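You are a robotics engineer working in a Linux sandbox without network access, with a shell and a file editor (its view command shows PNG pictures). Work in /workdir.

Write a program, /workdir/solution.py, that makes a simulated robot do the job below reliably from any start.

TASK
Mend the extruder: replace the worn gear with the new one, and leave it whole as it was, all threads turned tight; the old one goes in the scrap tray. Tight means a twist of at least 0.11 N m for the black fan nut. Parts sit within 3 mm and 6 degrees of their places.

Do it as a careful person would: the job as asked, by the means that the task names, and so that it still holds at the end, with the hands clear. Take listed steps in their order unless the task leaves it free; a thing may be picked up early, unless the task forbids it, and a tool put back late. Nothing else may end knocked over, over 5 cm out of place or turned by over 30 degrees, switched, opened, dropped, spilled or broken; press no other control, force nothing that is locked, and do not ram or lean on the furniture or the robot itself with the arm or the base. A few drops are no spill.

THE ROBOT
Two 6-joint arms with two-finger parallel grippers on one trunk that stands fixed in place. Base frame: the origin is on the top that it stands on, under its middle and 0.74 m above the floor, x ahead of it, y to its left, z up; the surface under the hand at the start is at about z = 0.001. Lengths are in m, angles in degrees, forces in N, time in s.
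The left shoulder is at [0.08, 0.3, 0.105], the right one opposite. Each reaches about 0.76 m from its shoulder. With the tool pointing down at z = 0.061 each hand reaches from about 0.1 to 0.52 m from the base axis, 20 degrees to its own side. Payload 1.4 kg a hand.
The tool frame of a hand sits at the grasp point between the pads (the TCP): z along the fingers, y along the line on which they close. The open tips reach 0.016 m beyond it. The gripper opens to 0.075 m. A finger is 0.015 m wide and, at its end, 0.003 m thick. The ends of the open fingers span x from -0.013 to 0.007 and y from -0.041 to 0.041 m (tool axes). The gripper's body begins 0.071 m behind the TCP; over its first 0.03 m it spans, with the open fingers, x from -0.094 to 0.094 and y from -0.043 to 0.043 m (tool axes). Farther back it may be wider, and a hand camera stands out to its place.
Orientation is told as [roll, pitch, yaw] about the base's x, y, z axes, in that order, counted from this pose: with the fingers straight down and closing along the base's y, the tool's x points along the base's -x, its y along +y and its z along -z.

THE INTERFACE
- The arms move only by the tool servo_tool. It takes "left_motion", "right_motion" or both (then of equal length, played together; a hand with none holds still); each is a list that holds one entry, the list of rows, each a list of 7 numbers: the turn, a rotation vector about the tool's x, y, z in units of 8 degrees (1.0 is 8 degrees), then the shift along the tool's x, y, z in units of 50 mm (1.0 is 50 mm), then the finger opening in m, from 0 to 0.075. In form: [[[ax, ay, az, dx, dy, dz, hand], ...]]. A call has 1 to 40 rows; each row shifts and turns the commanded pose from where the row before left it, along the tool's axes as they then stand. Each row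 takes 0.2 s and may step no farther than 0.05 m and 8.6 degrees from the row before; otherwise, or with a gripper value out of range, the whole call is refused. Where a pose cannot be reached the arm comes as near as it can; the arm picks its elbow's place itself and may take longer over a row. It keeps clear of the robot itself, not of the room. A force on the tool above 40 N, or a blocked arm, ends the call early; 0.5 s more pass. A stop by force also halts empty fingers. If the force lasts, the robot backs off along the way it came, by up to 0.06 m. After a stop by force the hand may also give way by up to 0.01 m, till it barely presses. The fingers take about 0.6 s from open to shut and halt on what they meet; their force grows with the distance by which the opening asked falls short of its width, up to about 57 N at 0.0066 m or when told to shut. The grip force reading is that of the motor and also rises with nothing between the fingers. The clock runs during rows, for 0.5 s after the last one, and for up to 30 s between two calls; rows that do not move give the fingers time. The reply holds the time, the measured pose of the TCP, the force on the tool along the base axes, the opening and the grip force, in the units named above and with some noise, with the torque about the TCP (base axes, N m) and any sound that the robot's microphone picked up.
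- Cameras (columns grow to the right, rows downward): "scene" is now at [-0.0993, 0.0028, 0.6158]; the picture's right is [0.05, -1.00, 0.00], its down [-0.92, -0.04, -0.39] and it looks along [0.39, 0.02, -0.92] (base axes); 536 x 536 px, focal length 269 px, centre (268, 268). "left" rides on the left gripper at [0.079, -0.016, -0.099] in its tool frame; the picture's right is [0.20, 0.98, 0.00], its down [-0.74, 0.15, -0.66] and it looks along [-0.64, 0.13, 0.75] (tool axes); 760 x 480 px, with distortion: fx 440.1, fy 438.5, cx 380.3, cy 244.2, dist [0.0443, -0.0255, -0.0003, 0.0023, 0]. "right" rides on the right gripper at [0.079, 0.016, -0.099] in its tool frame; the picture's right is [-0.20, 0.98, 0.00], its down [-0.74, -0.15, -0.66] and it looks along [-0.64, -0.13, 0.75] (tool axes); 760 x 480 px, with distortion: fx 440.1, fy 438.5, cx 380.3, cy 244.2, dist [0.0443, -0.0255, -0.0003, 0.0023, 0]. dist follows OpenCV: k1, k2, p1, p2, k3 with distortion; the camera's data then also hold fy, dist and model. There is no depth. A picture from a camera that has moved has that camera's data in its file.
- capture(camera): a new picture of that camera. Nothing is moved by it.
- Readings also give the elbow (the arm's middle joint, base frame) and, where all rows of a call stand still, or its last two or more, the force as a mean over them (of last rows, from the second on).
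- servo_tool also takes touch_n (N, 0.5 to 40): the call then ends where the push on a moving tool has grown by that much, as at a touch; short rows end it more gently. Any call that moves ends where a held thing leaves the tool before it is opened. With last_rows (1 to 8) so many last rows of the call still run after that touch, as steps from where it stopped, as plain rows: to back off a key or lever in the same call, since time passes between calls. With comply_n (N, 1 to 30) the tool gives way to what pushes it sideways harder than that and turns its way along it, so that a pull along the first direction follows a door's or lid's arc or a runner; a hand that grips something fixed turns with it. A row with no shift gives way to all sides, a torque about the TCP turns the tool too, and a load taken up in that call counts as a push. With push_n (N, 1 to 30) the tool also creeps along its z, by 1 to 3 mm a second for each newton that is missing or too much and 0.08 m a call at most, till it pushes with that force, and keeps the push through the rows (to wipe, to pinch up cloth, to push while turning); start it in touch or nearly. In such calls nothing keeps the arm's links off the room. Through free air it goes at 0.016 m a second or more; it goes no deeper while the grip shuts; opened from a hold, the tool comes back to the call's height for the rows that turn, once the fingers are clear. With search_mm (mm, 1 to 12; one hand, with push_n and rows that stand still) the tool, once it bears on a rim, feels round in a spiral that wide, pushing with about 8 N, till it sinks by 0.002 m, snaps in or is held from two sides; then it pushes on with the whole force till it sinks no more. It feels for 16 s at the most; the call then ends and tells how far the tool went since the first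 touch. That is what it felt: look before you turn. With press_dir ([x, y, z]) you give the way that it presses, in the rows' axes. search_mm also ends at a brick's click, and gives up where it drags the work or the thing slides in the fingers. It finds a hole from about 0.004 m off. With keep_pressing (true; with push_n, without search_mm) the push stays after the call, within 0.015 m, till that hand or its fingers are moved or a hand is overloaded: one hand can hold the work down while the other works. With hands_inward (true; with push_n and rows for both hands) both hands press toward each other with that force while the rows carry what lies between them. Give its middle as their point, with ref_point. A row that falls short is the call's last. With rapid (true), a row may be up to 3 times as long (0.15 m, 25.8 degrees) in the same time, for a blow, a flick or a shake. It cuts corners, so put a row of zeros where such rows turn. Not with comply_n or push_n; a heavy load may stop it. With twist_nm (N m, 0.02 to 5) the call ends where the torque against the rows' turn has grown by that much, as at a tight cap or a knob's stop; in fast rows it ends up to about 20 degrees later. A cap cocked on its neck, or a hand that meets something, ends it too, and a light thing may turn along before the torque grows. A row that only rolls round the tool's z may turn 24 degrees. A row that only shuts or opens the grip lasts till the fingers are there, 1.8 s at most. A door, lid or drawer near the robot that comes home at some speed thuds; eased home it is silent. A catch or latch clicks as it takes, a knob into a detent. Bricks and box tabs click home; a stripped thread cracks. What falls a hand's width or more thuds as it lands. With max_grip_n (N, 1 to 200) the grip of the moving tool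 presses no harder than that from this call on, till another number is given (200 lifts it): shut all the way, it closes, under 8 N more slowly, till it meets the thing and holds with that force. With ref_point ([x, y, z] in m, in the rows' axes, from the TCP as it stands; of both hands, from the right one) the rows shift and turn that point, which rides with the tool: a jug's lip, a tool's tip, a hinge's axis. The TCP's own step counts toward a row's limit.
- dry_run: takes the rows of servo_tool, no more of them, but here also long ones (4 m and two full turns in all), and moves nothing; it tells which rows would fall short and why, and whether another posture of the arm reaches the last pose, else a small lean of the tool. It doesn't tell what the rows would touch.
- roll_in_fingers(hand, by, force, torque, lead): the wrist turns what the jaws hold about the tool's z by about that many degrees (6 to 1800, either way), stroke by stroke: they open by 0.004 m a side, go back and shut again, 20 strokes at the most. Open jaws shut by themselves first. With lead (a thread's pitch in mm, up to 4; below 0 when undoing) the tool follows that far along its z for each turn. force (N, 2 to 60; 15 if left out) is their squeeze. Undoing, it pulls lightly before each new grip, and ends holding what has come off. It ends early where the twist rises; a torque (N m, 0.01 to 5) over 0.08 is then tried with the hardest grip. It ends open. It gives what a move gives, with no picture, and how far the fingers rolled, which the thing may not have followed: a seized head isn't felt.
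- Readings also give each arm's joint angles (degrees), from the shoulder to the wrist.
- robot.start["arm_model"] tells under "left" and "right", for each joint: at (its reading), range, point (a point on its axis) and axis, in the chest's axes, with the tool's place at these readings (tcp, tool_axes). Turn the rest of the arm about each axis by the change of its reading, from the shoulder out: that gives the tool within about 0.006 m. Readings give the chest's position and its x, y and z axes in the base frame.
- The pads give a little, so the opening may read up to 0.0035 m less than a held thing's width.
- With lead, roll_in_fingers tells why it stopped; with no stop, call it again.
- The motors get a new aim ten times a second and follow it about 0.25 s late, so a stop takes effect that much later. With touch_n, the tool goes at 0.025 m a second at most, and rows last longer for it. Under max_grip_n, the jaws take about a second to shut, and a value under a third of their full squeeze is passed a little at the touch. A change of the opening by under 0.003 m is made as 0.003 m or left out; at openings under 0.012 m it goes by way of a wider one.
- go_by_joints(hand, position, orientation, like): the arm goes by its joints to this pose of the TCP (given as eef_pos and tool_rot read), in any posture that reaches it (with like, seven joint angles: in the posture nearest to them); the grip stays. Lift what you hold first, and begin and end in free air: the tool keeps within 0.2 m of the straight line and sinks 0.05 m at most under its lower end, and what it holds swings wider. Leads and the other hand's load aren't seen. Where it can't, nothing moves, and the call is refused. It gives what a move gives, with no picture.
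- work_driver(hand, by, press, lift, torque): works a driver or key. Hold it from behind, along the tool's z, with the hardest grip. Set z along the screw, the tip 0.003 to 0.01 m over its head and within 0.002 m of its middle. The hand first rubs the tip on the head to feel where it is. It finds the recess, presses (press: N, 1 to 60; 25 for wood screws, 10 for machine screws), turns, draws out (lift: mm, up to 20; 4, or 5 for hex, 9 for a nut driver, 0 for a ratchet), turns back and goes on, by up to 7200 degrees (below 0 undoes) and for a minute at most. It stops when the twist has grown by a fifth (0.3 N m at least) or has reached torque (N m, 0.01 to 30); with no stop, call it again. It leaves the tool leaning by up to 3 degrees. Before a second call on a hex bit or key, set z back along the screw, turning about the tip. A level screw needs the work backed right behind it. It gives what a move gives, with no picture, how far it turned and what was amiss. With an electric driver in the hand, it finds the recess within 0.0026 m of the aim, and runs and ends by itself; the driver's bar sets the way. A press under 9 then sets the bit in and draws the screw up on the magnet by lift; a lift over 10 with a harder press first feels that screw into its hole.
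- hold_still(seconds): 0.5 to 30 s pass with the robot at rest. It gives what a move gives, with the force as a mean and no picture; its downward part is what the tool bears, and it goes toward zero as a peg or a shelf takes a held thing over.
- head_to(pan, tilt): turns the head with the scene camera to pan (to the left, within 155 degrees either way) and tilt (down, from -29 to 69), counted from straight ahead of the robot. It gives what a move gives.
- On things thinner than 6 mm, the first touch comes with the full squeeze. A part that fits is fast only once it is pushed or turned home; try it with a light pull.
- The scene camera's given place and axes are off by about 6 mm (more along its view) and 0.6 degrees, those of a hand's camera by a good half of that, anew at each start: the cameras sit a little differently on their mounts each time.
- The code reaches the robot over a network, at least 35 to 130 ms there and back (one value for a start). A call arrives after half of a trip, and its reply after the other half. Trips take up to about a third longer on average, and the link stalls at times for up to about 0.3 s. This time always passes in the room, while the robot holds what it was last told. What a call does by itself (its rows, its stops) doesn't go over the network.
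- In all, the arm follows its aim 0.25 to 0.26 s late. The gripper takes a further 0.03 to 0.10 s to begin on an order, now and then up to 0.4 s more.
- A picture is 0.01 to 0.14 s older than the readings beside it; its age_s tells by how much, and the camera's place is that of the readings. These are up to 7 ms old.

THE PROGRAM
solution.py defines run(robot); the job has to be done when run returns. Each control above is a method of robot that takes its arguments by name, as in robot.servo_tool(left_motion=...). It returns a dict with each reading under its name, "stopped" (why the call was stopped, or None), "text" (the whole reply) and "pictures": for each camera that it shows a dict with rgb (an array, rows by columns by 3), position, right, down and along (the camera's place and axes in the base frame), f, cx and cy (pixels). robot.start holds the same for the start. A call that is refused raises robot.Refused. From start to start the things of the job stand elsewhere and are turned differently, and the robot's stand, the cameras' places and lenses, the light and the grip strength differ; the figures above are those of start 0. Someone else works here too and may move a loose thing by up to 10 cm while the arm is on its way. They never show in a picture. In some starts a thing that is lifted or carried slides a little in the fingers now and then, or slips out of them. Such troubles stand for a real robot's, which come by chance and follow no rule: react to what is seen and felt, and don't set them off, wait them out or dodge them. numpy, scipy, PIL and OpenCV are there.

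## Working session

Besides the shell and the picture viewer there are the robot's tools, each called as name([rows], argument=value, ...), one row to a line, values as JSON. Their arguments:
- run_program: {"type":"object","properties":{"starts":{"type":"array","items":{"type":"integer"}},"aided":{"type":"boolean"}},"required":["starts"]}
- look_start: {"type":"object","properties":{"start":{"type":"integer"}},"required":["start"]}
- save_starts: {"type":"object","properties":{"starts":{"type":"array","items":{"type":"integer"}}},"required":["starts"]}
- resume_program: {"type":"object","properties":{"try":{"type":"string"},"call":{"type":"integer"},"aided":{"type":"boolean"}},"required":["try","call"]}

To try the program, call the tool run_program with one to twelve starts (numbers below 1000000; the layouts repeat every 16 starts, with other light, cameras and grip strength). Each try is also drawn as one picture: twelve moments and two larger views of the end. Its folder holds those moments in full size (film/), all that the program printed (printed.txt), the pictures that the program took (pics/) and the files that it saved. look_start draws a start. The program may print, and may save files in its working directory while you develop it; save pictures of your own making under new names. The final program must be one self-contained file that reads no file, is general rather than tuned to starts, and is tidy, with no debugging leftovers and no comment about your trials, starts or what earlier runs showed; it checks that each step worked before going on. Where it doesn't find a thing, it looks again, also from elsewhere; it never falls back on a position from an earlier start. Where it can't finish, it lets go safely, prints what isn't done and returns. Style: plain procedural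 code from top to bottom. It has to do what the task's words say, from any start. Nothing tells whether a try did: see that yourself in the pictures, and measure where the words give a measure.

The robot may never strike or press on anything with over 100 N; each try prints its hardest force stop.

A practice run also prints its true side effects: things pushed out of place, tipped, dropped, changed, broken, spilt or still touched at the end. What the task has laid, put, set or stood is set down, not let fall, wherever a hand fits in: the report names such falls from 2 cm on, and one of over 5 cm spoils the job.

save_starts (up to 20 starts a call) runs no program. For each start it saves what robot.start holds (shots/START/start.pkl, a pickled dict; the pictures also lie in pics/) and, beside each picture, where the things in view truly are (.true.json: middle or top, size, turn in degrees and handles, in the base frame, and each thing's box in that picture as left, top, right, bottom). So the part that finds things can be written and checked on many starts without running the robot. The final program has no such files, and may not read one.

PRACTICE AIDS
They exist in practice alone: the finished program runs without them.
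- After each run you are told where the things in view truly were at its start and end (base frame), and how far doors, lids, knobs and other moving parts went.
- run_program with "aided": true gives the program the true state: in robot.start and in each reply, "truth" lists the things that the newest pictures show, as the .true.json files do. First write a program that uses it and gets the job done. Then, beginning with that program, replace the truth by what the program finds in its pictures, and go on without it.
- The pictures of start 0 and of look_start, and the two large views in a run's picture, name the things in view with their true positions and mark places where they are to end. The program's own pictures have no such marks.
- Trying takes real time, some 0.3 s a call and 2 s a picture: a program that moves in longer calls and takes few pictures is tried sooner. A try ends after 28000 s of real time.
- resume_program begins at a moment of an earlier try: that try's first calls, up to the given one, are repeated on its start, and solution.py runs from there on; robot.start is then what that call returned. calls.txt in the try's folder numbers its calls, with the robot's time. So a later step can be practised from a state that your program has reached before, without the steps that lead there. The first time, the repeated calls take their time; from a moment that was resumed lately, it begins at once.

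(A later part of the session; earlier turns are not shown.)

```bash
cd /workdir; cat dev/p2.py dev/p3.py
```

```text
# ---------------------------------------------------------------- pictures

def prepare(picture):
    view = SimpleNamespace(rgb=picture["rgb"], pose=np.eye(4))
    axes = np.column_stack([picture["right"], picture["down"], picture["along"]])
    view.pose[:3, :3] = Rotation.from_matrix(axes).as_matrix()
    view.pose[:3, 3] = picture["position"]
    view.focal = np.array([picture["f"], picture.get("fy", picture["f"])])
    view.centre = np.array([picture["cx"], picture["cy"]]) - 0.5
    view.dist = np.array(picture.get("dist", np.zeros(5)), float)
    view.smooth = cv2.GaussianBlur(view.rgb.astype(np.float32), (0, 0), 0.8)
    view.slopes = [cv2.Sobel(view.smooth, -1, 1 - k, k, ksize=1) / 2 for k in (0, 1)]
    view.free = np.zeros(view.rgb.shape[:2], np.uint8)
    view.free[6:-4, 4:-4] = 1
    return view


def capture(camera):
    return prepare(job.robot.capture(camera=camera)["pictures"][camera])


def pixels(view, points):
    points = apply(inv(view.pose), points)
    depth = np.maximum(points[..., 2], 0.01)
    x, y = np.clip(points[..., 0] / depth, -1.5, 1.5), np.clip(points[..., 1] / depth, -1.5, 1.5)
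    k1, k2, p1, p2, k3 = view.dist
    r2 = x * x + y * y
    gain = 1 + r2 * (k1 + r2 * (k2 + r2 * k3))
    bent = [x * gain + 2 * p1 * x * y + p2 * (r2 + 2 * x * x),
            y * gain + 2 * p2 * x * y + p1 * (r2 + 2 * y * y)]
    return np.stack(bent, -1) * view.focal + view.centre


def mask_out(view, points, margin=3):
    hull = cv2.convexHull(pixels(view, points).round().astype(np.int32))
    cv2.fillConvexPoly(view.free, hull, 0)
    cv2.polylines(view.free, [hull], True, 0, 2 * margin + 1)


def unmasked(view, uv):
    height, width = view.free.shape
    at = np.clip(uv.round(), 0, (width - 1, height - 1)).astype(int)
    return view.free[at[..., 1], at[..., 0]] > 0


def colours(view, points):
    return cv2.remap(view.smooth, pixels(view, points).astype(np.float32), None, cv2.INTER_LINEAR)


def look(arm):
    """A picture of the hand's camera, with its true pose and the fingers masked out."""
    view = capture(arm.side)
    view.read = view.pose @ inv(arm.told_mount)
    view.tool = true_of(arm, view.read)
    view.pose = view.tool @ arm.mount
    front = np.r_[FINGER_FRONT, FINGER_FRONT * (1, 0, 1)]
    for piece in (np.r_[front[[0, 1, 3, 4]], FINGER_BACK[:3]], np.r_[front[[1, 2, 4, 5]], FINGER_BACK[2:]]):
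        for sign in (1, -1):
            mask_out(view, apply(view.tool, (piece + (0, width(arm) / 2, 0)) * (1, sign, 1)))
    view.free[380:] = 0
    return view


def from_above(view, centre, reach, step):
    """The picture as seen from straight above the level of centre; x runs down the rows."""
    span = np.arange(-reach, reach, step)
    places = np.stack(np.meshgrid(span, span, [0.0], indexing="ij"), -1)[:, :, 0] + centre
    return cv2.GaussianBlur(colours(view, places), (0, 0), 0.8), unmasked(view, pixels(view, places)), places


# ---------------------------------------------------------------- edge models
# An edge model has a row for each point: place, direction (the inside lies to its left, seen from
# above) and colour step. A solid is (x, y, foot, top, radius) or (x, y, foot, top, half x, half y).

def line(a, b, n, colour=ANY):
    a, b = np.array(a, float), np.array(b, float)
    share = (np.arange(n) + 0.5) / n
    return np.c_[a + np.outer(share, b - a), np.tile(np.r_[(b - a) / np.linalg.norm(b - a), colour], (n, 1))]


def arc(centre, radius, n, colour=ANY, start=0, end=360):
    t = (start + (end - start) * (np.arange(n) + 0.5) / n) * DEG
    out = np.c_[np.cos(t), np.sin(t), 0 * t]
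    return np.c_[centre + radius * out, np.sign(end - start) * np.cross(UP, out), np.tile(colour, (n, 1))]


def box(hx, hy, z, n, colour=ANY, inset=1.5 * MM):
    corners = np.array([[-hx, -hy, z], [hx, -hy, z], [hx, hy, z], [-hx, hy, z]])
    sides = []
    for a, b in zip(corners, np.roll(corners, -1, 0)):
        cut = inset * (b - a) / np.linalg.norm(b - a)
        sides.append(line(a + cut, b - cut, n, colour))
    return np.vstack(sides)


def flanks(centre, radius, foot, top, eye, n, colour=ANY):
    """The two outlines of an upright cylinder as seen from eye."""
    to = eye[:2] - centre
    way, half = np.arctan2(to[1], to[0]), np.arccos(min(radius / np.linalg.norm(to), 1))
    right, left = (centre + radius * np.array([np.cos(t), np.sin(t)]) for t in (way + half, way - half))
    return np.r_[line([*right, foot], [*right, top], n, colour), line([*left, top], [*left, foot], n, colour)]


def cylinder(radius, foot, top, eye, n, colour):
    """The outline of a cylinder about the z axis as seen from eye: lower end, flanks and upper end."""
    way = np.arctan2(eye[1], eye[0]) / DEG
    lower = (way - 80, way + 80) if eye[2] > foot else (way + 260, way + 100)
    upper = (way + 100, way + 260) if eye[2] > top else (way + 80, way - 80)
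    length = (top - foot) / radius * np.linalg.norm(eye[:2]) / np.linalg.norm(eye)
    return [arc(UP * foot, radius, n, colour, *lower), flanks(np.zeros(2), radius, foot, top, eye, int(n * length / 3) + 1, colour),
            arc(UP * top, radius, n, colour, *upper)]


def dome(centre, radius, eye, n):
    """The upper outline of a ball as seen from eye."""
    to = eye - centre
    T = upright(centre, np.arctan2(to[1], to[0]) / DEG) @ pose(rotvec=(0, np.arccos(to[2] / np.linalg.norm(to)), 0))
    return moved(T, arc((0, 0, 0), radius, n, ANY, 130, 230))


def moved(T, edges):
    return np.c_[apply(T, edges[:, :3]), edges[:, 3:6] @ T[:3, :3].T, edges[:, 6:]]


def hidden(points, eye, solids, skin=0.3 * MM):
    """Which points the solids hide from eye."""
    ray = eye - points + 1e-9
    out = np.zeros(len(points), bool)
    for x, y, foot, top, *size in solids:
        rel = points - (x, y, (foot + top) / 2)
        half = np.array([size[0], size[-1], (top - foot) / 2]) - skin
        ends = np.sort([(-half - rel) / ray, (half - rel) / ray], axis=0)
        enter, leave = ends[0].max(1), ends[1].min(1)
        if len(size) == 1:
            a, b = (ray[:, :2] ** 2).sum(1), (rel[:, :2] * ray[:, :2]).sum(1)
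            root = np.sqrt(np.maximum(b * b - a * ((rel[:, :2] ** 2).sum(1) - half[0] ** 2), 0))
            enter, leave = np.maximum(enter, (-b - root) / a), np.minimum(leave, (-b + root) / a)
        out |= leave > np.maximum(enter, 0)
    return out


def outline(view, edges):
    """The pixels of an edge model, and their inward normals."""
    uv = pixels(view, edges[:, :3])
    along = pixels(view, edges[:, :3] + 0.1 * MM * edges[:, 3:6]) - uv
    along /= np.linalg.norm(along, axis=1, keepdims=True) + 1e-12
    return uv, np.c_[along[:, 1], -along[:, 0]]


def contrast(view, uv, normals, steps):
    """How strongly each edge point's colour step shows at its row of trial pixels."""
    grid = uv.astype(np.float32)
    rise = sum(cv2.remap(view.slopes[k], grid, None, cv2.INTER_LINEAR) * normals[:, None, k:k + 1] for k in (0, 1))
    strength = np.where(steps.any(1)[:, None], (rise * steps[:, None]).sum(2), 0.6 * np.linalg.norm(rise, axis=2))
    return np.maximum(strength, 0) * unmasked(view, uv)


def nearest_edges(view, uv, normals, steps, reach):
    """The distance along its normal from each point to the best edge near it, and that edge's strength."""
    s = np.arange(-reach - 0.5, reach + 0.6, 0.5)
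    r = contrast(view, uv[:, None] + s[:, None] * normals[:, None], normals, steps)
    peak = (r[:, 1:-1] >= r[:, :-2]) & (r[:, 1:-1] > r[:, 2:]) & (r[:, :-2] * r[:, 2:] > 0)
    merit = peak * np.sqrt(r[:, 1:-1]) * np.exp(-(s[1:-1] / reach) ** 2)
    i, k = np.arange(len(r)), merit.argmax(1) + 1
    a, b, c = r[i, k - 1], r[i, k], r[i, k + 1]
    return s[k] + 0.25 * (a - c) / np.minimum(a - 2 * b + c, -1e-6), b * (merit.max(1) > 0)


def fit(view, edges, pivot, spread, sweep=0, reaches=(5, 4, 3, 2, 2)):
    """Move an edge model onto the picture's edges; returns that move and the share of edges found.

    spread is the doubt in the model's six freedoms (mm and degrees, along and about the axes of
    pivot), and sweep the pixels by which it may be off as a whole.
    """
    spread = np.array(spread) * np.repeat([MM, DEG], 3)

    def move(x):
        return pivot @ pose(x[:3] * spread[:3], x[3:] * spread[3:]) @ inv(pivot)

    def slopes(x, uv):
        return np.stack([pixels(view, apply(move(x + 0.01 * e), edges[:, :3])) - uv for e in np.eye(6)], 2) / 0.01

    x = np.zeros(6)
    if len(edges) < 6:
        return np.eye(4), 0.0
    if sweep:
        uv, normals = outline(view, edges)
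        span = np.arange(-sweep, sweep + 0.1, 1.5)
        offsets = np.stack(np.meshgrid(span, span), -1).reshape(-1, 2)
        few = slice(None, None, len(edges) // 200 + 1)
        merit = np.sqrt(contrast(view, uv[few, None] + offsets, normals[few], edges[few, 6:])).sum(0)
        J = slopes(x, uv).mean(0)
        x = J.T @ np.linalg.solve(J @ J.T + 0.1 * np.eye(2), offsets[merit.argmax()])
    for reach in reaches:
        uv, normals = outline(view, moved(move(x), edges))
        off, strength = nearest_edges(view, uv, normals, edges[:, 6:], reach)
        J = np.einsum("nk,nkj->nj", normals, slopes(x, uv))
        dx = np.zeros(6)
        for _ in range(4):
            weight = np.clip(strength / 4, 0, 1) / (1 + ((off - J @ dx) / (reach / 4)) ** 2) / (reach / 3) ** 2
            dx = np.linalg.solve(J.T @ (J * weight[:, None]) + np.eye(6), J.T @ (weight * off) - x)
        x = x + dx
    found = (np.abs(off - J @ dx) < 0.8) & (strength > 1.2)
    return move(x), found.sum() / max(unmasked(view, uv).sum(), 0.4 * len(edges))


def along_sight(view, P, point, expected, doubt):
    """Slide P along the line of sight through its point, nearer to where that point is expected.

    A picture tells a thing's direction well and its distance badly. doubt is how far, in mm, the
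    expected place may be off level and in height, and how far the measured distance may be off.
    """
    seen = apply(P, point)
    ray = (seen - view.pose[:3, 3]) / np.linalg.norm(seen - view.pose[:3, 3])
    weights = 1 / np.array([doubt[0], doubt[0], doubt[1]]) ** 2
    return shifted(P, ray * (weights * ray @ (expected - seen)) / (weights * ray @ ray + 1 / doubt[2] ** 2))


def matches(view, poses, model, centre, reach, step, count=1, apart=3 * MM):
    """The best of some poses about centre, each shifted level by up to reach; model gives the edges at a pose."""
    picture, valid, places = from_above(view, centre, reach, step)
    rise, eye = np.gradient(picture, axis=0) + 1j * np.gradient(picture, axis=1), view.pose[:3, 3]

    def flat(points):
        return (eye + (points - eye) * (centre[2] - eye[2]) / (points[:, 2:] - eye[2]) - centre) @ (1, 1j, 0) / step

    size = fft.next_fast_len(len(picture) + int(1.5 * np.abs(flat(model(poses[0])[:, :3])).max()))
    spectra, scores = {}, []
    for P in poses:
        edges, total = model(P), 0
        at = flat(edges[:, :3])
        normals = 1j * np.exp(1j * np.angle(flat(edges[:, :3] + 0.1 * MM * edges[:, 3:6]) - at))
        for colour in set(map(tuple, edges[:, 6:])):
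            order, chosen = 1 if any(colour) else 2, (edges[:, 6:] == colour).all(1)
            if colour not in spectra:
                field = rise @ colour if any(colour) else (rise * rise).mean(2)
                field = valid * field / (np.abs(field) + 1.5 ** order)
                spectra[colour] = fft.fft2(field.astype(np.complex64), (size, size))
            stamp = np.zeros((size, size), np.complex64)
            np.add.at(stamp, tuple(np.round([at[chosen].real, at[chosen].imag]).astype(int) % size), normals[chosen] ** order)
            total = total + spectra[colour] * np.conj(fft.fft2(stamp))
        scores.append(fft.ifft2(total).real[:len(picture), :len(picture)] / len(edges))
    score, which = np.max(scores, 0), np.argmax(scores, 0)
    best = []
    for _ in range(count):
        row, column = np.unravel_index(score.argmax(), score.shape)
        best.append(shifted(poses[which[row, column]], places[row, column] - centre))
        cv2.circle(score, (int(column), int(row)), int(apart / step), -1, -1)
    return best


def flat_matches(view, edges, centre, yaws, *extent):
    """The best upright poses on the level of centre for a flat edge model."""
    poses = [upright(centre, yaw) for yaw in yaws]
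    return matches(view, poses, lambda P: moved(P, edges), centre + UP * edges[0, 2], *extent)
# ---------------------------------------------------------------- the parts
# A part's own frame has its origin in the middle of its foot.

def holes(z, radius, colour, corners=((1, 1), (-1, -1), (1, -1), (-1, 1))):
    return np.vstack([arc((0.016 * x, 0.016 * y, z), radius, 8, -colour) for x, y in corners])


def guard_face(z):
    quarter = [arc(UP * z, r * MM, n, YELLOW, a, b) for r, n, a, b in
               ((3.8, 2, 65, 25), (5.95, 3, 22, 68), (10.25, 5, 78, 12), (12.45, 6, 10, 80), (16.7, 7, 82, 8))]
    for near, far in ((7 * MM, 9 * MM), (13.3 * MM, 15.5 * MM)):
        quarter += [line((near, -1.1 * MM, z), (far, -1.1 * MM, z), 2, YELLOW),
                    line((far, 1.1 * MM, z), (near, 1.1 * MM, z), 2, YELLOW)]
    quarters = [moved(upright((0, 0, 0), 90 * k), np.vstack(quarter)) for k in range(4)]
    return np.vstack(quarters + [holes(z, 2.3 * MM, YELLOW), box(0.0205, 0.0205, z, 10, YELLOW)])


def fan_face(z):
    return np.vstack([box(0.0205, 0.0205, z, 12), holes(z, 2.5 * MM, ANY), arc(UP * z, 17.4 * MM, 20),
                      arc(UP * z, 7.57 * MM, 32, LIGHT)])


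def fan_back(z):
    return np.vstack([box(0.0205, 0.0205, z, 12), holes(z, 2.5 * MM, ANY), arc(UP * z, 17.4 * MM, 28)])


def sink_face(z):
    fins = []
    for y in np.array([-19.95, -10.38, -6.92, -3.46, 0, 3.46, 6.92, 10.38, 19.95]) * MM:
        fins += [line((-0.018, y - 0.76 * MM, z), (0.018, y - 0.76 * MM, z), 5, LIGHT),
                 line((0.018, y + 0.76 * MM, z), (-0.018, y + 0.76 * MM, z), 5, LIGHT),
                 line((0.0205, y - 0.3 * MM, z), (0.0205, y + 0.3 * MM, z), 3, LIGHT),
                 line((-0.0205, y + 0.3 * MM, z), (-0.0205, y - 0.3 * MM, z), 3, LIGHT)]
    return np.vstack(fins)


def sink_back(z):
    return np.vstack([box(0.0206, 0.0206, z, 14), holes(z, 2.7 * MM, ANY)])


def cover_face(z):
    return np.vstack([box(0.021, 0.021, z, 14, RED), holes(z, 2.55 * MM, ANY), arc(UP * z, 3.17 * MM, 10)])


def bearing_face(z):
    return np.vstack([arc(UP * z, 7.96 * MM, 20), arc(UP * z, 6.55 * MM, 24, BLUE), arc(UP * z, 4.2 * MM, 16, -BLUE)])


def gear_face(z):
    return np.vstack([arc(UP * z, 8.65 * MM, 36), arc(UP * z, 2.8 * MM, 14, -LIGHT)])


def nut_face(z):
    return np.vstack([arc(UP * z, 8.3 * MM, 32), arc(UP * z, 2.2 * MM, 12, -LIGHT)])


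def nut_back(z):
    return np.vstack([arc(UP * (z - COLLAR[1]), 8.3 * MM, 32), arc(UP * z, 2.2 * MM, 12, -LIGHT)])


def make_part(name, face, half, height, seat, bite, back=None):
    """bite is how far under its top a part is held; one without a back of its own may lie either way up."""
    part = SimpleNamespace(name=name, half=half * MM, height=height * MM, bite=bite * MM, seat=pose(seat))
    part.kind = face.__name__.replace("_face", "")
    part.face, part.back, part.reversible = face(part.height), (back or face)(part.height), back is None
    part.middle, part.flip = UP * part.height / 2, pose(UP * part.height, (np.pi, 0, 0))
    part.round = part.half < 0.015
    part.period = 180 if part.kind == "sink" else 90
    part.opening = 2 * part.half + (0.014 if not part.round else 0.009 if part.kind == "nut" else 0.006)
    part.mouth, part.clear = (SHAFT_TOP, 0.102) if part.kind in ("gear", "bearing") else (STUD_TOP, HOVER)
    part.place, part.pose = "seat", job.extruder @ part.seat
    part.tight = part.sure = part.fell = False
    return part


def make_parts():
    """The new gear, and then the extruder's parts from the bottom up."""
    parts = [make_part("new gear", gear_face, 8.65, 14, (0, 0, 0.055), 6),
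             make_part("worn gear", gear_face, 8.65, 14, (0, 0, 0.055), 4),
             make_part("bearing", bearing_face, 8, 8, (0, 0, 0.069), 5),
             make_part("cover", cover_face, 21, 8, (0, 0, 0.078), 6),
             make_part("heat sink", sink_face, 20.6, 11, (0, 0, 0.086), 8, sink_back),
             make_part("fan", fan_face, 20.5, 10, (0, 0, 0.097), 7, fan_back),
             make_part("fan guard", guard_face, 20.5, 6, (0, 0, 0.107), 3.5),
             make_part("far nut", nut_face, 8.35, 12, (*STUDS[0], 0.113), 8, nut_back),
             make_part("near nut", nut_face, 8.35, 12, (*STUDS[1], 0.113), 8, nut_back)]
    parts[0].place, parts[0].pose = "lost", job.extruder @ pose((-0.1, 0, FLOOR))
    return parts


def solid_of(part, at=(0, 0, 0)):
    return (at[0], at[1], at[2], at[2] + part.height, *[part.half] * (1 if part.round else 2))


def corners_of(part, P):
    ring = arc((0, 0, 0), part.half, 12) if part.round else box(part.half, part.half, 0, 4, inset=-0.3 * part.half)
    ring = np.clip(ring[:, :3], -part.half, part.half)
    return apply(P, np.r_[ring, ring + UP * part.height])


def level_of(part, P):
    return corners_of(part, P)[:, 2].min()


def footing(part, P):
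    """The point under a part's middle, at the level of its lowest corner."""
    return np.r_[apply(P, part.middle)[:2], level_of(part, P)]


def stood(part, P, point):
    """A pose turned like P, with its footing at point."""
    return shifted(P, point - footing(part, P))


def lean_of(P):
    """How far a part leans from the nearest way of lying flat: upright, on its side or upside down."""
    return wrapped(tilt_of(P), 90)


def flattened(P, about):
    axis = np.cross(P[:3, 2], UP)
    return turned(P, axis / (np.linalg.norm(axis) + 1e-12) * lean_of(P) * DEG, about)


def rests(part, point):
    """Sets of poses in which a fallen part may lie at a point: flat, on its side, or propped up by something."""
    tips = (0, 90, 35) if part.round else (0, 90, 12, 24)
    for tip in sorted({*tips, *(() if part.reversible else 180 - np.array(tips))} - {145}):
        flat, pace = tip % 180 == 0, 15 if part.round else 7.5
        yaws = np.arange(0, 1 if part.round else part.period, pace) if flat else np.arange(0, 360, pace)
        spins = (0,) if flat else range(0, part.period, 90)
        yield [stood(part, upright(point, yaw) @ pose(rotvec=(0, tip * DEG, 0)) @ upright((0, 0, 0), spin), point)
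               for yaw in yaws for spin in spins]


def alike(part, P, before, edge_on=False):
    """Of the poses in which a part looks as it does at P, the one that is turned least from before."""
    if (part.reversible or edge_on) and P[:3, 2] @ (before[:3, 2] + 2 * UP * part.reversible) < 0:
        P = P @ part.flip
    spin = yaw_of(inv(P) @ before)
    return P @ upright((0, 0, 0), spin - (0 if part.round else wrapped(spin, part.period)))


def shown_end(part, P, view):
    """Which face of a part a camera sees: 1 for the top, -1 for the back, 0 for neither."""
    eye = apply(inv(P), view.pose[:3, 3]) - part.middle
    return np.sign(eye[2]) * (abs(eye[2]) - part.height / 2 > 0.2 * np.linalg.norm(eye))


def part_edges(part, P, view):
    """The edges that a part at pose P shows to a camera."""
    eye, end = apply(inv(P), view.pose[:3, 3]), shown_end(part, P, view)
    if part.round:
        foot, colour = COLLAR[1] * (part.kind == "nut"), -LIGHT if part.kind == "nut" and tilt_of(P) < 45 else ANY
        edges = cylinder(part.half, foot, part.height, eye, 16, colour)
    else:
        corners = np.array([[1, 1, 0], [1, -1, 0], [-1, -1, 0], [-1, 1, 0]]) * part.half
        sides = np.vstack([line(a, a + 2 * part.middle, 1 if end else 4) for a in corners])
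        edges = [box(part.half, part.half, 0, 12), sides, box(part.half, part.half, part.height, 12)]
        edges = [some[~hidden(some[:, :3], eye, [solid_of(part)])] for some in edges]
    if end > 0:
        edges[2] = part.face
    if end < 0:
        edges[0] = moved(part.flip, part.back)
    if part.kind == "sink" and end > 0:
        bores = holes(3 * MM, 2.7 * MM, ANY)
        edges.append(bores[bores[:, 0] * eye[0] > 0])
    if part.kind == "nut" and end <= 0:
        way = np.arctan2(eye[1], eye[0]) / DEG
        rims = [arc(UP * z, COLLAR[0], 10, ANY, way - 70, way + 70) for z in (0, COLLAR[1])]
        edges = np.vstack(edges + rims + [flanks(np.zeros(2), COLLAR[0], 0, COLLAR[1], eye, 1 if end else 3)])
        solids = [(0, 0, 0, COLLAR[1], COLLAR[0]), (0, 0, COLLAR[1], part.height, part.half)]
        edges = [edges[~hidden(edges[:, :3], eye, solids)]]
    return moved(P, np.vstack(edges))


def ring_colour(view, P, radius):
    ring = apply(P, arc((0, 0, 0), radius, 24)[:, :3])
    shown = colours(view, ring[None])[0][unmasked(view, pixels(view, ring))]
    return np.median(shown, axis=0) + 3 if len(shown) else np.ones(3)


def looks_like(part, P, view):
    """Whether a thing at P has the colours that tell a part from others of its shape."""
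    end = shown_end(part, P, view)
    face = P @ pose(part.middle * (1 + end)) if end else shifted(view.pose, apply(P, part.middle) - view.pose[:3, 3])
    red, green, blue = ring_colour(view, face, (4 if not end else 5.4 if part.round else 19) * MM)
    dark = red < min(1.8 * blue, 150) and blue < 1.6 * red
    labelled = ring_colour(view, face, 4 * MM)[1] > 1.5 * green
    shining = red > 220 and red > blue + 15
    brassy = green - 1.53 * blue
    if part.kind == "gear" and (brassy < 13 if part.name == "new gear" else brassy > 18):
        return False
    return {"bearing": blue > red if end else red < 1.5 * blue and green > 75,
            "gear": red > min(1.4 * blue, 150) and red > blue and green > 0.55 * red,
            "nut": dark, "fan": dark and labelled == (end > 0), "sink": red < 1.7 * blue,
            "cover": red > 1.6 * green or shining, "guard": green > 1.3 * blue and green > 0.6 * red or shining}[part.kind]


# ---------------------------------------------------------------- the extruder

def stacked(loose=None, rise=None):
    """The seated parts and their poses on the extruder; a loose one is left out, or put in above its seat."""
    stack = [(part, part.seat) for part in job.parts if part.place == "seat" and part is not loose]
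    return stack if rise is None else stack + [(loose, shifted(loose.seat, UP * rise))]


def extruder_solids(stack):
    solids = [(0, 0, 0.010, 0.024, 0.0255, 0.0255), (0, 0, 0.024, 0.055, 0.021, 0.021), (0, 0, 0.055, SHAFT_TOP, 0.0025),
              (0.0005, -0.0145, 0.055, 0.068, 0.005), (-0.0025, 0.0165, 0.055, 0.067, 0.0075, 0.004),
              (0, 0.025, 0.057, 0.065, 0.004, 0.005)]
    for stud in STUDS:
        solids += [(*stud, 0.055, 0.078, 0.0045), (*stud, 0.078, 0.122, 0.002)]
    return solids + [solid_of(part, P[:3, 3]) for part, P in stack]


def in_view(view, edges, stack):
    """The edges that the extruder does not hide."""
    home = inv(job.extruder)
    return edges[~hidden(apply(home, edges[:, :3]), apply(home, view.pose[:3, 3]), extruder_solids(stack))]


def board_edges():
    return box(*BOARD, 16, WOOD, 6 * MM)


def extruder_edges(view, stack):
    eye = apply(inv(job.extruder), view.pose[:3, 3])
    flange = box(0.0211, 0.0211, 0.055, 14, RED)
    flange[(np.cross(flange[:, 3:6], UP) * (eye - flange[:, :3])).sum(1) > 0, 2] = 0.053
    edges = [board_edges(), flange, box(0.0211, 0.0211, 0.0432, 10, ANY, 6 * MM)]
    edges += [arc((0, y, 0.0113), 4.25 * MM, 10, STEEL) for y in (0.048, -0.048)]
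    for stud in STUDS:
        edges += [arc((*stud, 0.078), 4.5 * MM, 14), flanks(stud, 1.8 * MM, 0.082, 0.111, eye, 8),
                  flanks(stud, 2.03 * MM, 0.115, 0.122, eye, 6), dome(np.r_[stud, 0.1226], 2 * MM, eye, 6)]
    edges = [moved(job.extruder, np.vstack(edges))]
    edges += [part_edges(part, job.extruder @ P, view) for part, P in stack if part.kind != "nut"]
    return in_view(view, np.vstack(edges), stack)
```

```bash
cd /workdir; cat dev/p4.py dev/p5.py
```

```text
# ---------------------------------------------------------------- room to move

def hand_points(arm, opening):
    """Points on the hand, its camera and what it holds, in the tool frame."""
    fingers = [line(a, b, 3)[:, :3] for edge in (FINGER_FRONT, FINGER_BACK) for a, b in zip(edge, edge[1:])]
    fingers = np.vstack(fingers + [FINGER_FRONT, FINGER_BACK]) + (0, opening / 2, 0)
    body = [(x, y, z) for z, front in ((-0.071, 0.094), (-0.095, 0.112), (-0.125, 0.112))
            for x in np.linspace(-0.094, front, 8) for y in (-0.05, -0.017, 0.017, 0.05)]
    load = corners_of(arm.held, arm.hold) if arm.held else np.zeros((0, 3))
    return np.vstack([fingers, fingers * (1, -1, 1), body, load])


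def finger_level(T):
    """The height of the fingers' lowest corner."""
    return apply(T, np.r_[FINGER_FRONT, FINGER_BACK] + UP * 1.7 * MM)[:, 2].min()


def grounded(T):
    """Whether the gripper's body comes too near the table."""
    return apply(T, [(-0.094, 0, -0.071), (0.094, 0, -0.071)])[:, 2].min() < FLOOR + 0.008


def obstacles(without):
    """What stands about, as upright boxes with rounded corners: pose, half x, half y, top, radius.

    A part that is to be picked up is left out, and so is what it lies on.
    """
    things = [(job.extruder, *BOARD, 0), (np.eye(4), 0, 0, 1, MAST)]
    if without is None or without.place != "astray":
        things.append((job.extruder, 0.02, 0.02, STUD_TOP, 0.006))
    else:
        things += [(job.extruder @ pose((x, y, 0)), *((*size, top, 0) if len(size) > 1 else (0, 0, top, *size)))
                   for x, y, _, top, *size in extruder_solids(stacked())]
    things += [(pose((0.06, side * 0.3, 0)), 0, 0, 0.3, ARM_BASE) for side in (1, -1)]
    for k in range(4):
        long, short = TRAY[k % 2], TRAY[1 - k % 2]
        things.append((job.tray @ upright((0, 0, 0), 90 * k) @ pose((0, short, 0)), long, 0, TRAY[2], 0.003))
    for part in job.parts:
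        if part.place == "table" and part is not without:
            P = upright(footing(part, part.pose), facing(part.pose))
            half_x, half_y, top = np.abs(corners_of(part, inv(P) @ part.pose)).max(0)
            things.append((P, *np.maximum((half_x, half_y), 0.008) - 0.008 * part.round, P[2, 3] + top, 0.008 * part.round))
    level = level_of(without, without.pose) if without is not None and without.place != "hand" else 0
    return [thing for thing in things if thing[3] > level + 0.004]


def gaps(points, without=None):
    """How far each point stays from the obstacles and from the leaflet, which leans back behind the work."""
    gap = LEAFLET + 0.25 * points[:, 2] - apply(inv(job.extruder), points)[:, 0]
    for P, half_x, half_y, top, radius in obstacles(without):
        outside = np.maximum(np.abs(apply(inv(P), points)[:, :2]) - (half_x, half_y), 0)
        gap = np.minimum(gap, np.maximum(np.linalg.norm(outside, axis=1) - radius, points[:, 2] - top))
    return gap


def room(arm, T, rise, part, shut=False):
    """How well the hand fits at a pose, shut or open for a part, and up to rise above it; 1 is ample."""
    if grounded(T) or dead_end(arm, T):
        return 0
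    points = hand_points(arm, 0 if shut else part.opening)
    fits = min(gaps(apply(shifted(T, UP * z), points), part).min() for z in (0, rise)) / 0.012
    return min(fits, reach_of(arm, T, rise)) if fits > 0 else 0


def dead_end(arm, T):
    """Whether the hand has failed before to get to a pose like this one, at any height."""
    return any(np.linalg.norm((T - failed)[:2, 3]) < 0.02 and np.linalg.norm(turn_of(T @ inv(failed))) < 15 * DEG
               for failed in arm.dead_ends)


def reach_of(arm, T, rise):
    return min(slack(arm, shifted(T, UP * z)) for z in (0, rise)) / 3


def first_good(options, merit, least=0.25):
    """The first option with a merit of 1, or else the best one that will do at all."""
    best, most = None, least
    for option in options:
        value = merit(option)
        if value >= 1:
            return option
        if value > most:
            best, most = option, value
    return best


def eased(arm, T):
    """A pose, with the fingers leaning outward as far as the arm needs to reach it."""
    axis = apply(upright((0, 0, 0), bearing_of(arm, T[:3, 3])), (0, -1, 0))
    options = (turned(T, axis * lean * DEG, tip_of(T)) for lean in range(0, 61, 4))
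    best = first_good(options, lambda option: slack(arm, option) / 4)
    return T if best is None else best


# ---------------------------------------------------------------- motion

def play(arm, path, **options):
    """Send the tool through read poses, as steps from the first one; returns why it was stopped."""
    rows = [np.r_[turn_of(step) / (8 * DEG), step[:3, 3] / 0.05, arm.opening].tolist() for step in inv(path[:-1]) @ path[1:]]
    for first in range(0, len(rows), 40):
        job.reply = job.robot.servo_tool(**{f"{arm.side}_motion": [rows[first:first + 40]]}, **options)
        if job.reply["stopped"]:
            break
    if arm.held and width(arm) < arm.span - 0.005:
        part, arm.held = arm.held, None
        part.place, part.pose, part.fell = "lost", where(arm) @ arm.hold, True
        raise Mishap(f"the {part.name} slipped out of the fingers")
    return job.reply["stopped"]


def steps(A, B, pace):
    return max(np.linalg.norm(B[:3, 3] - A[:3, 3]) / pace, np.linalg.norm(turn_of(inv(A) @ B)) / (7.5 * DEG))


def leg(arm, A, B, straight):
    """Read poses from one true pose to another, straight or by joint angles, gentle at both ends."""
    marks = np.linspace(0, 1, int(steps(A, B, 0.03)) + 2 if straight else 2)
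    knots = [joints(arm, read_of(arm, between(A, B, s))) for s in marks]
    if any(q is None for q in knots) or min(leeway(arm, q) for q in knots[1:]) < 0:
        return None

    def sample(shares):
        return [forward(arm, q)[0] for q in np.transpose([np.interp(shares, marks, q) for q in np.transpose(knots)])]

    rough = sample(np.linspace(0, 1, 9))
    count = 8 * max(steps(a, b, 0.03) for a, b in zip(rough, rough[1:]))
    return sample((1 - np.cos(np.linspace(0, np.pi, int(1.6 * count) + 2))) / 2)


def route(arm, A, B, level, via):
    """Up to a level, across (by way of other poses) and down."""
    a, b = (T if tip_of(T)[2] >= level else eased(arm, shifted(T, UP * (level - tip_of(T)[2]))) for T in (A, B))
    stops = [A, a, *via, b, B]
    legs = [leg(arm, p, q, p is A and q is a or p is b and q is B) for p, q in zip(stops, stops[1:]) if p is not q]
    return None if None in legs else [legs[0][0]] + [T for part in legs for T in part[1:]]


def detours(arm, A, B):
    """Routes by way of random poses near both ends."""
    dice = np.random.default_rng(0)
    for _ in range(60):
        via = [hand_pose(tip_of(T) * (1, 1, 0) + dice.uniform((-0.08, -0.1, 0.08), (0.12, 0.1, 0.2)),
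                         facing(T) + dice.uniform(-40, 40), dice.uniform(-10, 30)) for T in (A, B)]
        yield route(arm, A, B, dice.choice((0, 0.05, 0.08)), [eased(arm, T) for T in via])


def travel(arm, target):
    """Go through free air to a true pose, by the lowest route that keeps clear of everything."""
    here, points = where(arm), hand_points(arm, width(arm))

    def merit(path):
        if path is None:
            return 0
        clouds = np.array([apply(true_of(arm, T), points) for T in path])
        flat = clouds.reshape(-1, 3)
        gap = np.minimum(gaps(flat), flat[:, 2] - FLOOR).reshape(len(path), -1).min(1)
        wanted = [gap[end] - 0.002 + 0.3 * np.linalg.norm(clouds[:, 0] - clouds[end, 0], axis=1) for end in (0, -1)]
        return 1 + (gap - np.minimum(np.min(wanted, 0), 0.015)).min() / 0.012

    routes = (route(arm, here, target, level, via) for via in ([], [overlook(arm, 0.17)]) for level in (0, 0.06, 0.15, 0.18))
    path = first_good(routes, merit) or first_good(detours(arm, here, target), merit)
    if path is None: note('NOWAY', tip_of(here), round(facing(here)), round(np.arcsin(here[2, 0]) / DEG), tip_of(target), round(facing(target)), round(np.arcsin(target[2, 0]) / DEG))
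    if path is None or play(arm, path) or not settle(arm, target, 0.004, 2):
        arm.dead_ends.append(target)
        raise Mishap("the hand did not get to where it should")


def arrives(arm, target):
    try:
        travel(arm, target)
    except Mishap:
        back_off(arm)
        return False
    return True


def overlook(arm, height, turn=0, lean=0, aside=(0, 0)):
    """A pose above the extruder, seen from the arm's side."""
    tip = apply(job.extruder, (*aside, height))
    return eased(arm, hand_pose(tip, bearing_of(arm, tip) + turn, lean))


def slide(arm, target, pace=0.006, **options):
    """Go straight to a true pose; returns why the tool was stopped."""
    here = where(arm)
    shares = np.linspace(0, 1, int(steps(here, target, pace)) + 2)
    return play(arm, [read_of(arm, between(here, target, s)) for s in shares], **options)


def settle(arm, target, within=0.6 * MM, tries=3):
    """Correct the tool's place until the joints' friction leaves it on the target."""
    for attempt in range(tries + 1):
        here = where(arm)
        miss = np.linalg.norm(tip_of(target) - tip_of(here))
        if miss < within and np.linalg.norm(turn_of(target @ inv(here))) < max(0.6 * DEG, 10 * within):
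            return True
        if attempt < tries:
            A, B = read_pose(arm), read_of(arm, between(here, target, 0.6 if attempt and miss < 2 * MM else 1))
            play(arm, [between(A, B, s) for s in np.linspace(0, 1, int(steps(A, B, 0.01)) + 2)] + [B, B])
    return False


def lower(arm, target):
    """Go down to a pose until something bears the tool, twice at one height; returns the height that is left."""
    left = np.inf
    for _ in range(8):
        stopped = slide(arm, target, 0.004, touch_n=4.5)
        before, left = left, where(arm)[2, 3] - target[2, 3]
        state(arm, 'lower %.1f' % (left / MM))
        if not stopped or left < MM or before - left < 0.6 * MM:
            break
    return left


def grip(arm, opening, force=200):
    arm.opening = opening
    play(arm, [np.eye(4)] * 2, max_grip_n=force)
# ---------------------------------------------------------------- the lie of the land

def spread_arms(arms):
    """Swing both hands up and outward, where they hide nothing and are in nobody's way."""
    for arm in arms:
        here = where(arm)
        out = turned(shifted(here, UP * 0.05), UP * np.sign(arm.points[0, 1]) * 50 * DEG, arm.points[0])
        if play(arm, leg(arm, here, eased(arm, out), False)):
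            raise Trouble("an arm was stopped while it swung aside")
        arm.aside = where(arm)


def find_extruder(view):
    """The pose of the wooden board that carries a yellow fan guard."""
    for P in flat_matches(view, board_edges(), np.array([0.3, 0, 0]), np.arange(-45, 46, 5), 0.36, 2 * MM, 8, 0.036):
        guard = from_above(view, apply(P, UP * 0.113), 0.016, 2 * MM)[0].mean((0, 1))
        move, share = fit(view, moved(P, board_edges()), P, (4, 4, 0, 0, 0, 4), 0, (3, 2, 2))
        note('board', P[:3, 3], yaw_of(move @ P), share, guard)
        if share > 0.35 and guard[1] > 1.2 * guard[2] and guard[1] > 0.7 * guard[0]:
            return move @ P
    return None


def find_tray(view, centre, reach, step):
    """The pose of the tray: a patch of its size that is much redder than what lies around it."""
    picture, valid, places = from_above(view, centre * (1, 1, 0) + UP * TRAY[2] / 2, reach, step)
    red = valid * np.clip(4 * np.log((picture[..., 0] + 5) / (picture[..., 1] + 5)) - 1.8, -1, 1)
    span = np.arange(-int(0.09 / step), int(0.09 / step) + 1) * step
    grid = np.stack(np.meshgrid(span, span, [0.0], indexing="ij"), -1)[:, :, 0]
    best, most = None, 0.35
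    for yaw in range(0, 180, 4):
        outside = (np.abs(apply(upright((0, 0, 0), -yaw), grid)[..., :2]) - TRAY[:2]).max(2)
        inside = np.clip(0.5 - outside / 0.016, 0, 1)
        score = cv2.filter2D(red, -1, inside / inside.sum())
        if score.max() > most:
            best, most = upright(places.reshape(-1, 3)[score.argmax()] * (1, 1, 0), yaw), score.max()
    if best is not None: note('tray', best[:3, 3] / MM, yaw_of(best), most)
    return best


def bare_places(view):
    """Places on the table around the extruder, each with its distance from the nearest edge of anything."""
    picture, valid, places = from_above(view, job.extruder[:3, 3], 0.33, 2.5 * MM)
    shade = np.log(picture + 20)
    edges = np.hypot(np.gradient(shade, axis=0), np.gradient(shade, axis=1)).max(2) > 0.035
    bare = cv2.distanceTransform((valid & ~edges).astype(np.uint8), cv2.DIST_L2, 5) * 2.5 * MM
    return np.dstack([places + UP * FLOOR, bare])[8:-8:4, 8:-8:4].reshape(-1, 4)


def survey():
    """Find the extruder, the tray and the bare parts of the table with the head's camera."""
    for pan, tilt in ((0, 55), (-15, 48), (15, 60), (0, 42)):
        job.reply = job.robot.head_to(pan=pan, tilt=tilt)
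        view = capture("scene")
        job.extruder = find_extruder(view)
        if job.extruder is not None:
            job.parts = make_parts()
            job.tray = find_tray(view, job.extruder[:3, 3], 0.36, 2 * MM)
            if job.tray is not None:
                job.bare = bare_places(view)
                return
    raise Trouble("the extruder or the scrap tray is nowhere to be seen")


# ---------------------------------------------------------------- the arm's errors

def finger_edges(opening):
    edges = []
    for sign in (1, -1):
        front, back, end = ((np.array(points) + (0, opening / 2, 0)) * (1, sign, 1) for points in
                            (FINGER_FRONT, FINGER_BACK, np.array([[5.3, 0.5, 16], [5.3, 2, 16]]) * MM))
        edges += [line(front[k], front[k + 1], n) for k, n in enumerate((14, 20))]
        edges += [line(back[k], back[k + 1], n) for k, n in enumerate((3, 8, 20))] + [line(*end, 3)]
    return np.vstack(edges)


def find_mount(arm):
    """Measure where the camera sits on the hand, from the outline of the open fingers against the leaflet."""
    most = 0
    for turn, lean in ((0.4, 25), (1, 30), (0.7, 38), (0, 32)):
        arrives(arm, overlook(arm, 0.165, -turn * bearing_of(arm, job.extruder[:3, 3]), lean))
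        job.reply = job.robot.hold_still(seconds=0.5)
        view = capture(arm.side)
        arm.told_mount = inv(read_pose(arm)) @ view.pose
        for depth in (0, -5 * MM, 5 * MM):
            view.pose = arm.told_mount @ pose(UP * depth)
            move, share = fit(view, finger_edges(width(arm)), view.pose, (4, 4, 4, 0.3, 0.3, 0.3), 36, (12, 9, 6, 4, 3, 2, 2))
            if share > most:
                most, arm.mount = share, inv(move) @ view.pose
        note('mount', most, (arm.mount - arm.told_mount)[:3, 3] / MM, turn_of(arm.mount @ inv(arm.told_mount)) / DEG)
        if most > 0.75:
            return
    if most < 0.55:
        raise Mishap("the hand's camera does not show the fingers")


def rises(part, step):
    """The heights above its seat at which a part may have come to rest."""
    return np.arange(0, np.clip(part.pose[2, 3] + 0.002, part.seat[2, 3], part.mouth) - part.seat[2, 3] + MM, step)


def align(view, pivot):
    """Correct a picture's pose roughly, by the upper part of the extruder."""
    edges = extruder_edges(view, stacked())
    edges = moved(inv(pivot), edges[np.abs(edges[:, 2] - pivot[2, 3]) < 0.02])
    poses = [pivot @ upright((0, 0, 0), yaw) for yaw in range(-12, 13, 3)]
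    P = matches(view, poses, lambda P: moved(P, edges), pivot[:3, 3], 0.07, 0.7 * MM)[0]
    view.pose = pivot @ inv(P) @ view.pose
    view.pose = inv(fit(view, moved(pivot, edges), pivot, (5, 5, 6, 3, 3, 3), 6)[0]) @ view.pose


def sight(arm, loose=None, rough=False):
    """Measure the hand's true pose against the extruder, on which a loose part may or may not be.

    Returns the picture, or None if it does not fit.
    """
    view = look(arm)
    free, believed = view.free.copy(), view.pose
    if arm.held:
        mask_out(view, corners_of(arm.held, view.tool @ arm.hold), 6)
    pivot = job.extruder @ pose(UP * max([0.07] + [P[2, 3] for _, P in stacked()]))
    if rough:
        align(view, pivot)
    doubt = (1.5, 1.5, 1.5, *[1 if rough else 0.4] * 3)
    models = [extruder_edges(view, stacked(loose, rise)) for rise in [None, *(rises(loose, 2 * MM) if loose else [])]]
    fits = [fit(view, edges, pivot, doubt, sweep, reaches) for edges in models
            for sweep, reaches in ((0, (9, 6, 4, 3, 2, 2)), (9, (6, 4, 3, 2, 2)))]
    merits = [share - 0.004 * np.sum(((move @ pivot - pivot)[:3, 3] / MM) ** 2) for move, share in fits]
    move, share = fits[np.argmax(merits)]
    draw(view, moved(move, models[np.argmax(merits) // 2]), 'sight'); note('   shares', np.array([f[1] for f in fits]))
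    view.pose, view.free = inv(move) @ view.pose, free
    note('sight', share, (tip_of(view.pose @ inv(arm.mount)) - tip_of(view.tool)) / MM, turn_of(view.pose @ inv(believed)) / DEG)
    view.tool = view.pose @ inv(arm.mount)
    if share < 0.5:
        return None
    learn(arm, view.read, view.tool)
    return view


def calibrate(arm):
    """Learn the arm's errors from pictures of the extruder, taken from several sides."""
    find_mount(arm)
    stations = [(0.15, 0, 15, (-0.01, 0)), (0.145, 60, 10, (0, 0)), (0.145, -60, 10, (0, 0)),
                (0.142, 0, 0, (-0.03, 0)), (0.142, 0, 20, (0.01, 0)), (0.15, 30, 15, (0, 0)), (0.15, -30, 15, (0, 0))]
    for height, *station in stations:
        if arrives(arm, overlook(arm, height if arm.sightings else 0.155, *station)):
            sight(arm, rough=len(arm.sightings) < 3)
        if len(arm.sightings) >= 5:
            note('errors', arm.errors[:9] / DEG, arm.errors[9:15] / MM, arm.errors[15] / DEG)
            return
    if len(arm.sightings) < 3:
        raise Mishap("the hand's camera does not show the extruder")


def switch_to(arm):
    """Go on with this arm; the other one steps aside."""
    if arm is not job.arm:
        note('SWITCH', arm.side)
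        back_off(job.arm)
        travel(job.arm, job.arm.aside)
        job.arm = arm
    if len(arm.sightings) < 3:
        calibrate(arm)


# ---------------------------------------------------------------- finding parts

def on_level(part, P, view, level):
    """Where a part that is seen at P truly is if it lies on that level, or near it unless that is sure."""
    expected = apply(P, part.middle) + UP * (level - level_of(part, P))
    return along_sight(view, P, part.middle, expected, (1e6, 0.3 if part.sure else 3, 6 if part.round else 2.5))


def fallen_guesses(part, view, centre, reach):
    """Poses of every kind for a part, at those places where something of its size stands out."""
    blob, yaws = (arc(part.middle, 9.5 * MM, 24), [0]) if part.round else (box(0.02, 0.02, part.height, 10), range(0, 90, 10))
    places = flat_matches(view, blob, centre, yaws, reach, part.half / 12 + 0.7 * MM, 5, 1.2 * part.half) if reach > 0.05 else []
    for point in [P[:3, 3] for P in places] or [centre]:
        for poses in [*rests(part, point), *(() if part.round else rests(part, point + UP * 0.009))]:
            yield from matches(view, poses, lambda P: part_edges(part, P, view), apply(poses[0], part.middle),
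                               part.half + 0.025, part.half / 40 + 0.45 * MM, 2 if part.round else 1)


def fit_part(part, P, view):
    """A part's pose fitted to a picture, and the share of its edges that are found."""
    edges = part_edges(part, P, view)
    shown, tilt = in_view(view, edges, stacked(part)), 5 if abs(lean_of(P)) > 1 else 3 if part.round else 1
    move, share = fit(view, shown, pose(apply(P, part.middle)), (3, 3, 4, tilt, tilt, 4), 0, (6, 4, 3, 2, 2))
    P = move @ P
    if abs(lean_of(P)) < (10 if part.round else 5):
        P = flattened(P, apply(move, edges[:, :3].mean(0)))
    return P, share * min(1.3 * len(shown) / len(edges), 1) - 0.04 * (abs(lean_of(P)) > 1)


def spot(part, view, centre, reach, ruled_out=()):
    """The pose of a part that lies on about the level of centre, within reach of it, or None; and how well it fits."""
    others = [other for other in job.parts if other is not part
              and (other.place in ("table", "tray") or other.kind == part.kind == "nut" and other.place != "lost")]
    yaws = [0] if part.round else np.arange(0, part.period, 7.5)
    guesses = flat_matches(view, part.face, centre, yaws, reach, 0.8 * MM, 12 if reach > 0.05 else 4)
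    guesses += [stood(part, part.pose, centre), *fallen_guesses(part, view, centre, reach)]
    on_top = centre[2] > 0.04
    best, most = None, 0.68 if on_top and part.place == "lost" else 0.6
    for guess in guesses:
        seen, share = fit_part(part, guess, view)
        P = on_level(part, seen, view, BOARD[2])
        if on_top or part.place != "lost" or not over(job.extruder, BOARD, footing(part, P)):
            P = on_level(part, seen, view, centre[2])
        P, place = alike(part, P, part.pose, not part.round and not shown_end(part, P, view)), footing(part, P)
        expected = part.place != "lost" and np.linalg.norm((place - centre)[:2]) < 0.008 and P[:3, 2] @ part.pose[:3, 2] > 0.95
        apart = [(np.linalg.norm((place - footing(other, other.pose))[:2]), other) for other in others]
        share += expected * (0.2 if part.sure else 0.08) - 0.15 * any(gap < 1.2 * other.half for gap, other in apart)
        taken = any(gap < 0.012 and other.round == part.round for gap, other in apart)
        taken |= sum(np.linalg.norm((place - point)[:2]) < 0.01 for point in ruled_out) > 1
        x, y, _ = apply(inv(job.extruder), place)
        possible = np.hypot(x, y) < (0.04 if on_top else 0.36) and x < LEAFLET and (on_top or not over(job.extruder, MOTOR, place))
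        if share > 0.55: note('   spot', part.name, (place - job.extruder[:3, 3]) / MM, yaw_of(P), 'tilt', tilt_of(P), share, taken, possible, looks_like(part, P, view))
        if share > most and possible and not taken and (expected or looks_like(part, P, view)):
            best, most = P, share
    if best is not None: draw(view, part_edges(part, best, view), 'far' if reach > 0.05 else 'spot'); note('  SPOT', part.name, (footing(part, best) - job.extruder[:3, 3]) / MM, 'tilt', tilt_of(best), most)
    return best, most


def take_note(part, P, view):
    """Note a part's pose, and whether it lies on the table, in the tray or astray on top of the extruder."""
    place = footing(part, P)
    red, green, _ = ring_colour(view, pose(place), 1.4 * part.half + 0.006)
    in_tray = over(job.tray, TRAY, place) and red > 1.4 * green
    part.place, part.pose = "astray" if place[2] > 0.04 else "tray" if in_tray else "table", P


def spot_threaded(part, view):
    """The pose of a part that is on its studs or on the shaft, at whatever height, or None."""
    seat = job.extruder @ part.seat
    if not part.round:
        seat = seat @ upright((0, 0, 0), yaw_of(inv(seat) @ part.pose) - wrapped(yaw_of(inv(seat) @ part.pose), part.period))
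    best, most = None, 0.6
    for rise in rises(part, 1.5 * MM):
        P = shifted(seat, UP * rise)
        edges = in_view(view, part_edges(part, P, view), stacked(part))
        move, share = fit(view, edges, P, (0.3, 0.3, 1, 2, 2, 0 if part.round else 1), 0, (3, 2, 2))
        if share > most:
            best, most = along_sight(view, move @ P, UP * part.height, apply(P, UP * part.height), (0.5, 1e6, 1.5)), share
    if best is not None: draw(view, part_edges(part, best, view), 'thr'); note('   threaded', part.name, rel(best), tilt_of(best), most)
    return best


def check_extruder(arm, part):
    """Look for a part on the extruder, from the present pose and then from others; says whether it is there."""
    for turn in (None, 0, 45, -45):
        if turn is not None:
            travel(arm, overlook(arm, 0.14, turn, 8))
        view = sight(arm, part)
        P = view and spot_threaded(part, view)
        truth(part)
        if P is not None:
            home = P[2, 3] - part.seat[2, 3] < 2.2 * MM and tilt_of(P) < 4.5
            part.place, part.pose = "seat" if home else "threaded", P
            return True
    part.place = "lost"
    return False


def viewpoint(arm, point, turn=0):
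    """A high pose from which the camera sees a point of the table clear of the fingers, or None."""
    aim = (-0.022, 0, 0.168) if arm.held else (-0.07, 0, 0.15)

    def options():
        for lean in (0, 12, 24, 36, 48):
            for yaw in bearing_of(arm, point) + turn + np.array([0, 30, -30, 60, -60, 90, -90]):
                T = hand_pose(point, yaw, lean)
                yield shifted(T, point - apply(T, aim))

    def merit(T):
        eye, fits = (T @ arm.mount)[:3, 3], gaps(apply(T, hand_points(arm, OPEN))).min() / 0.02
        blocked = hidden(apply(inv(job.extruder), [point]), apply(inv(job.extruder), eye), extruder_solids(stacked()), -0.01)[0]
        return 0 if blocked or fits <= 0 or dead_end(arm, T) else min(fits, slack(arm, T) / 4)

    return first_good(options(), merit)


def search_places(near):
    """Points of the table to look at, the nearest first."""
    grid = apply(job.extruder, [(x, y, FLOOR) for x in (-0.19, -0.08, 0.03, 0.13) for y in np.arange(-0.325, 0.33, 0.13)])
    return [near * (1, 1, 0) + UP * FLOOR] + sorted(grid, key=lambda point: np.linalg.norm(point - near))


def scan(arm, part, turn, ruled_out):
    """Look over the table and the top of the extruder for a part; says whether it was found."""
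    grip(arm, OPEN)
    top = max([0.055] + [P[2, 3] + other.height for other, P in stacked() if not other.round])
    heights = [apply(job.extruder, UP * level) for level in np.arange(top, max(part.mouth, top) + 0.002, 0.018)]
    looks = [(viewpoint(arm, point, turn), [point], 0.13) for point in search_places(part.pose[:3, 3])]
    looks.insert(1 if part.fell else 5, (overlook(arm, 0.15, turn, 8), heights, 0.06))
    best, most = None, 0
    for T, centres, reach in looks:
        if most < 0.8 and T is not None and arrives(arm, T):
            view = look(arm)
            truth(part)
            for centre in centres:
                P, share = spot(part, view, centre, reach, ruled_out)
                if P is not None and share > most:
                    best, most = (P, view), share
    if best:
        take_note(part, *best)
    return best is not None


def search(part):
    """Find a part that is not where it was thought to be: on the table, in the tray or on the extruder."""
    first, second = sorted(job.arms, key=lambda arm: arm is not job.arm)
    part.sure = False
    switch_to(first)
    grip(first, OPEN)
    if np.linalg.norm((part.pose - job.extruder)[:2, 3]) < 0.04 and check_extruder(first, part):
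        return
    for arm, turn, ruled_out in ((first, 0, job.letdowns), (first, 50, job.letdowns), (second, 0, job.letdowns), (first, -50, ())):
        switch_to(arm)
        if scan(arm, part, turn, ruled_out):
            return
    raise Trouble(f"the {part.name} is nowhere to be seen")


def check_hold(arm, view):
    """Measure how the held part sits in the fingers, where it can only have slid or swung."""
    part, most = arm.held, 0
    hinge, start = view.tool @ pose((0, 0, TIP - part.bite / 2)), view.tool @ arm.hold
    for sink, swing in ((0, 0), (3, 0), (0, 12), (0, -12), (3, 12), (3, -12), (6, 0), (0, 25), (0, -25), (-3, 0)):
        P = hinge @ pose(UP * sink * MM, (0, swing * DEG, 0)) @ inv(hinge) @ start
        move, share = fit(view, part_edges(part, P, view), hinge, (1.5, 0.5, 2, 0.1, 4, 0.1 if part.round else 1), 0, (5, 3, 2, 2))
        if share > most:
            most, seen = share, move @ P
        if most > 0.72:
            break
    arm.hold_seen = most > 0.45
    if not arm.hold_seen:
        note('HOLD NOT SEEN', most)
        return
    swing = turn_of(inv(hinge) @ seen @ inv(start) @ hinge)[1]
    note('   swing', swing / DEG)
    if abs(swing) < (4 if part.round else 2) * DEG:
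        seen = turned(seen, -swing * hinge[:3, 1], apply(seen, UP * part.height))
        seen = fit(view, part_edges(part, seen, view), hinge, (1.5, 0.5, 2, 0, 0, 0), 0, (2, 2))[0] @ seen
    top, expected = UP * part.height, apply(start, UP * part.height)
    kept = along_sight(view, seen, top, expected, (0.7, 0.4, 3))
    slid = np.linalg.norm(apply(kept, top) - expected) > 1.3 * MM
    note('   by size', (apply(seen, top) - expected) / MM, 'slid' if slid else '')
    seen = along_sight(view, seen, top, expected, (0.7, 3, 2)) if slid else kept
    note('hold', part.name, most, (seen - start)[:3, 3] / MM, turn_of(seen @ inv(start)) / DEG, 'at', rel(seen), 'tilt', tilt_of(seen)); truth(part)
    draw(view, part_edges(part, seen, view), 'hold')
    arm.hold = inv(view.tool) @ seen
```

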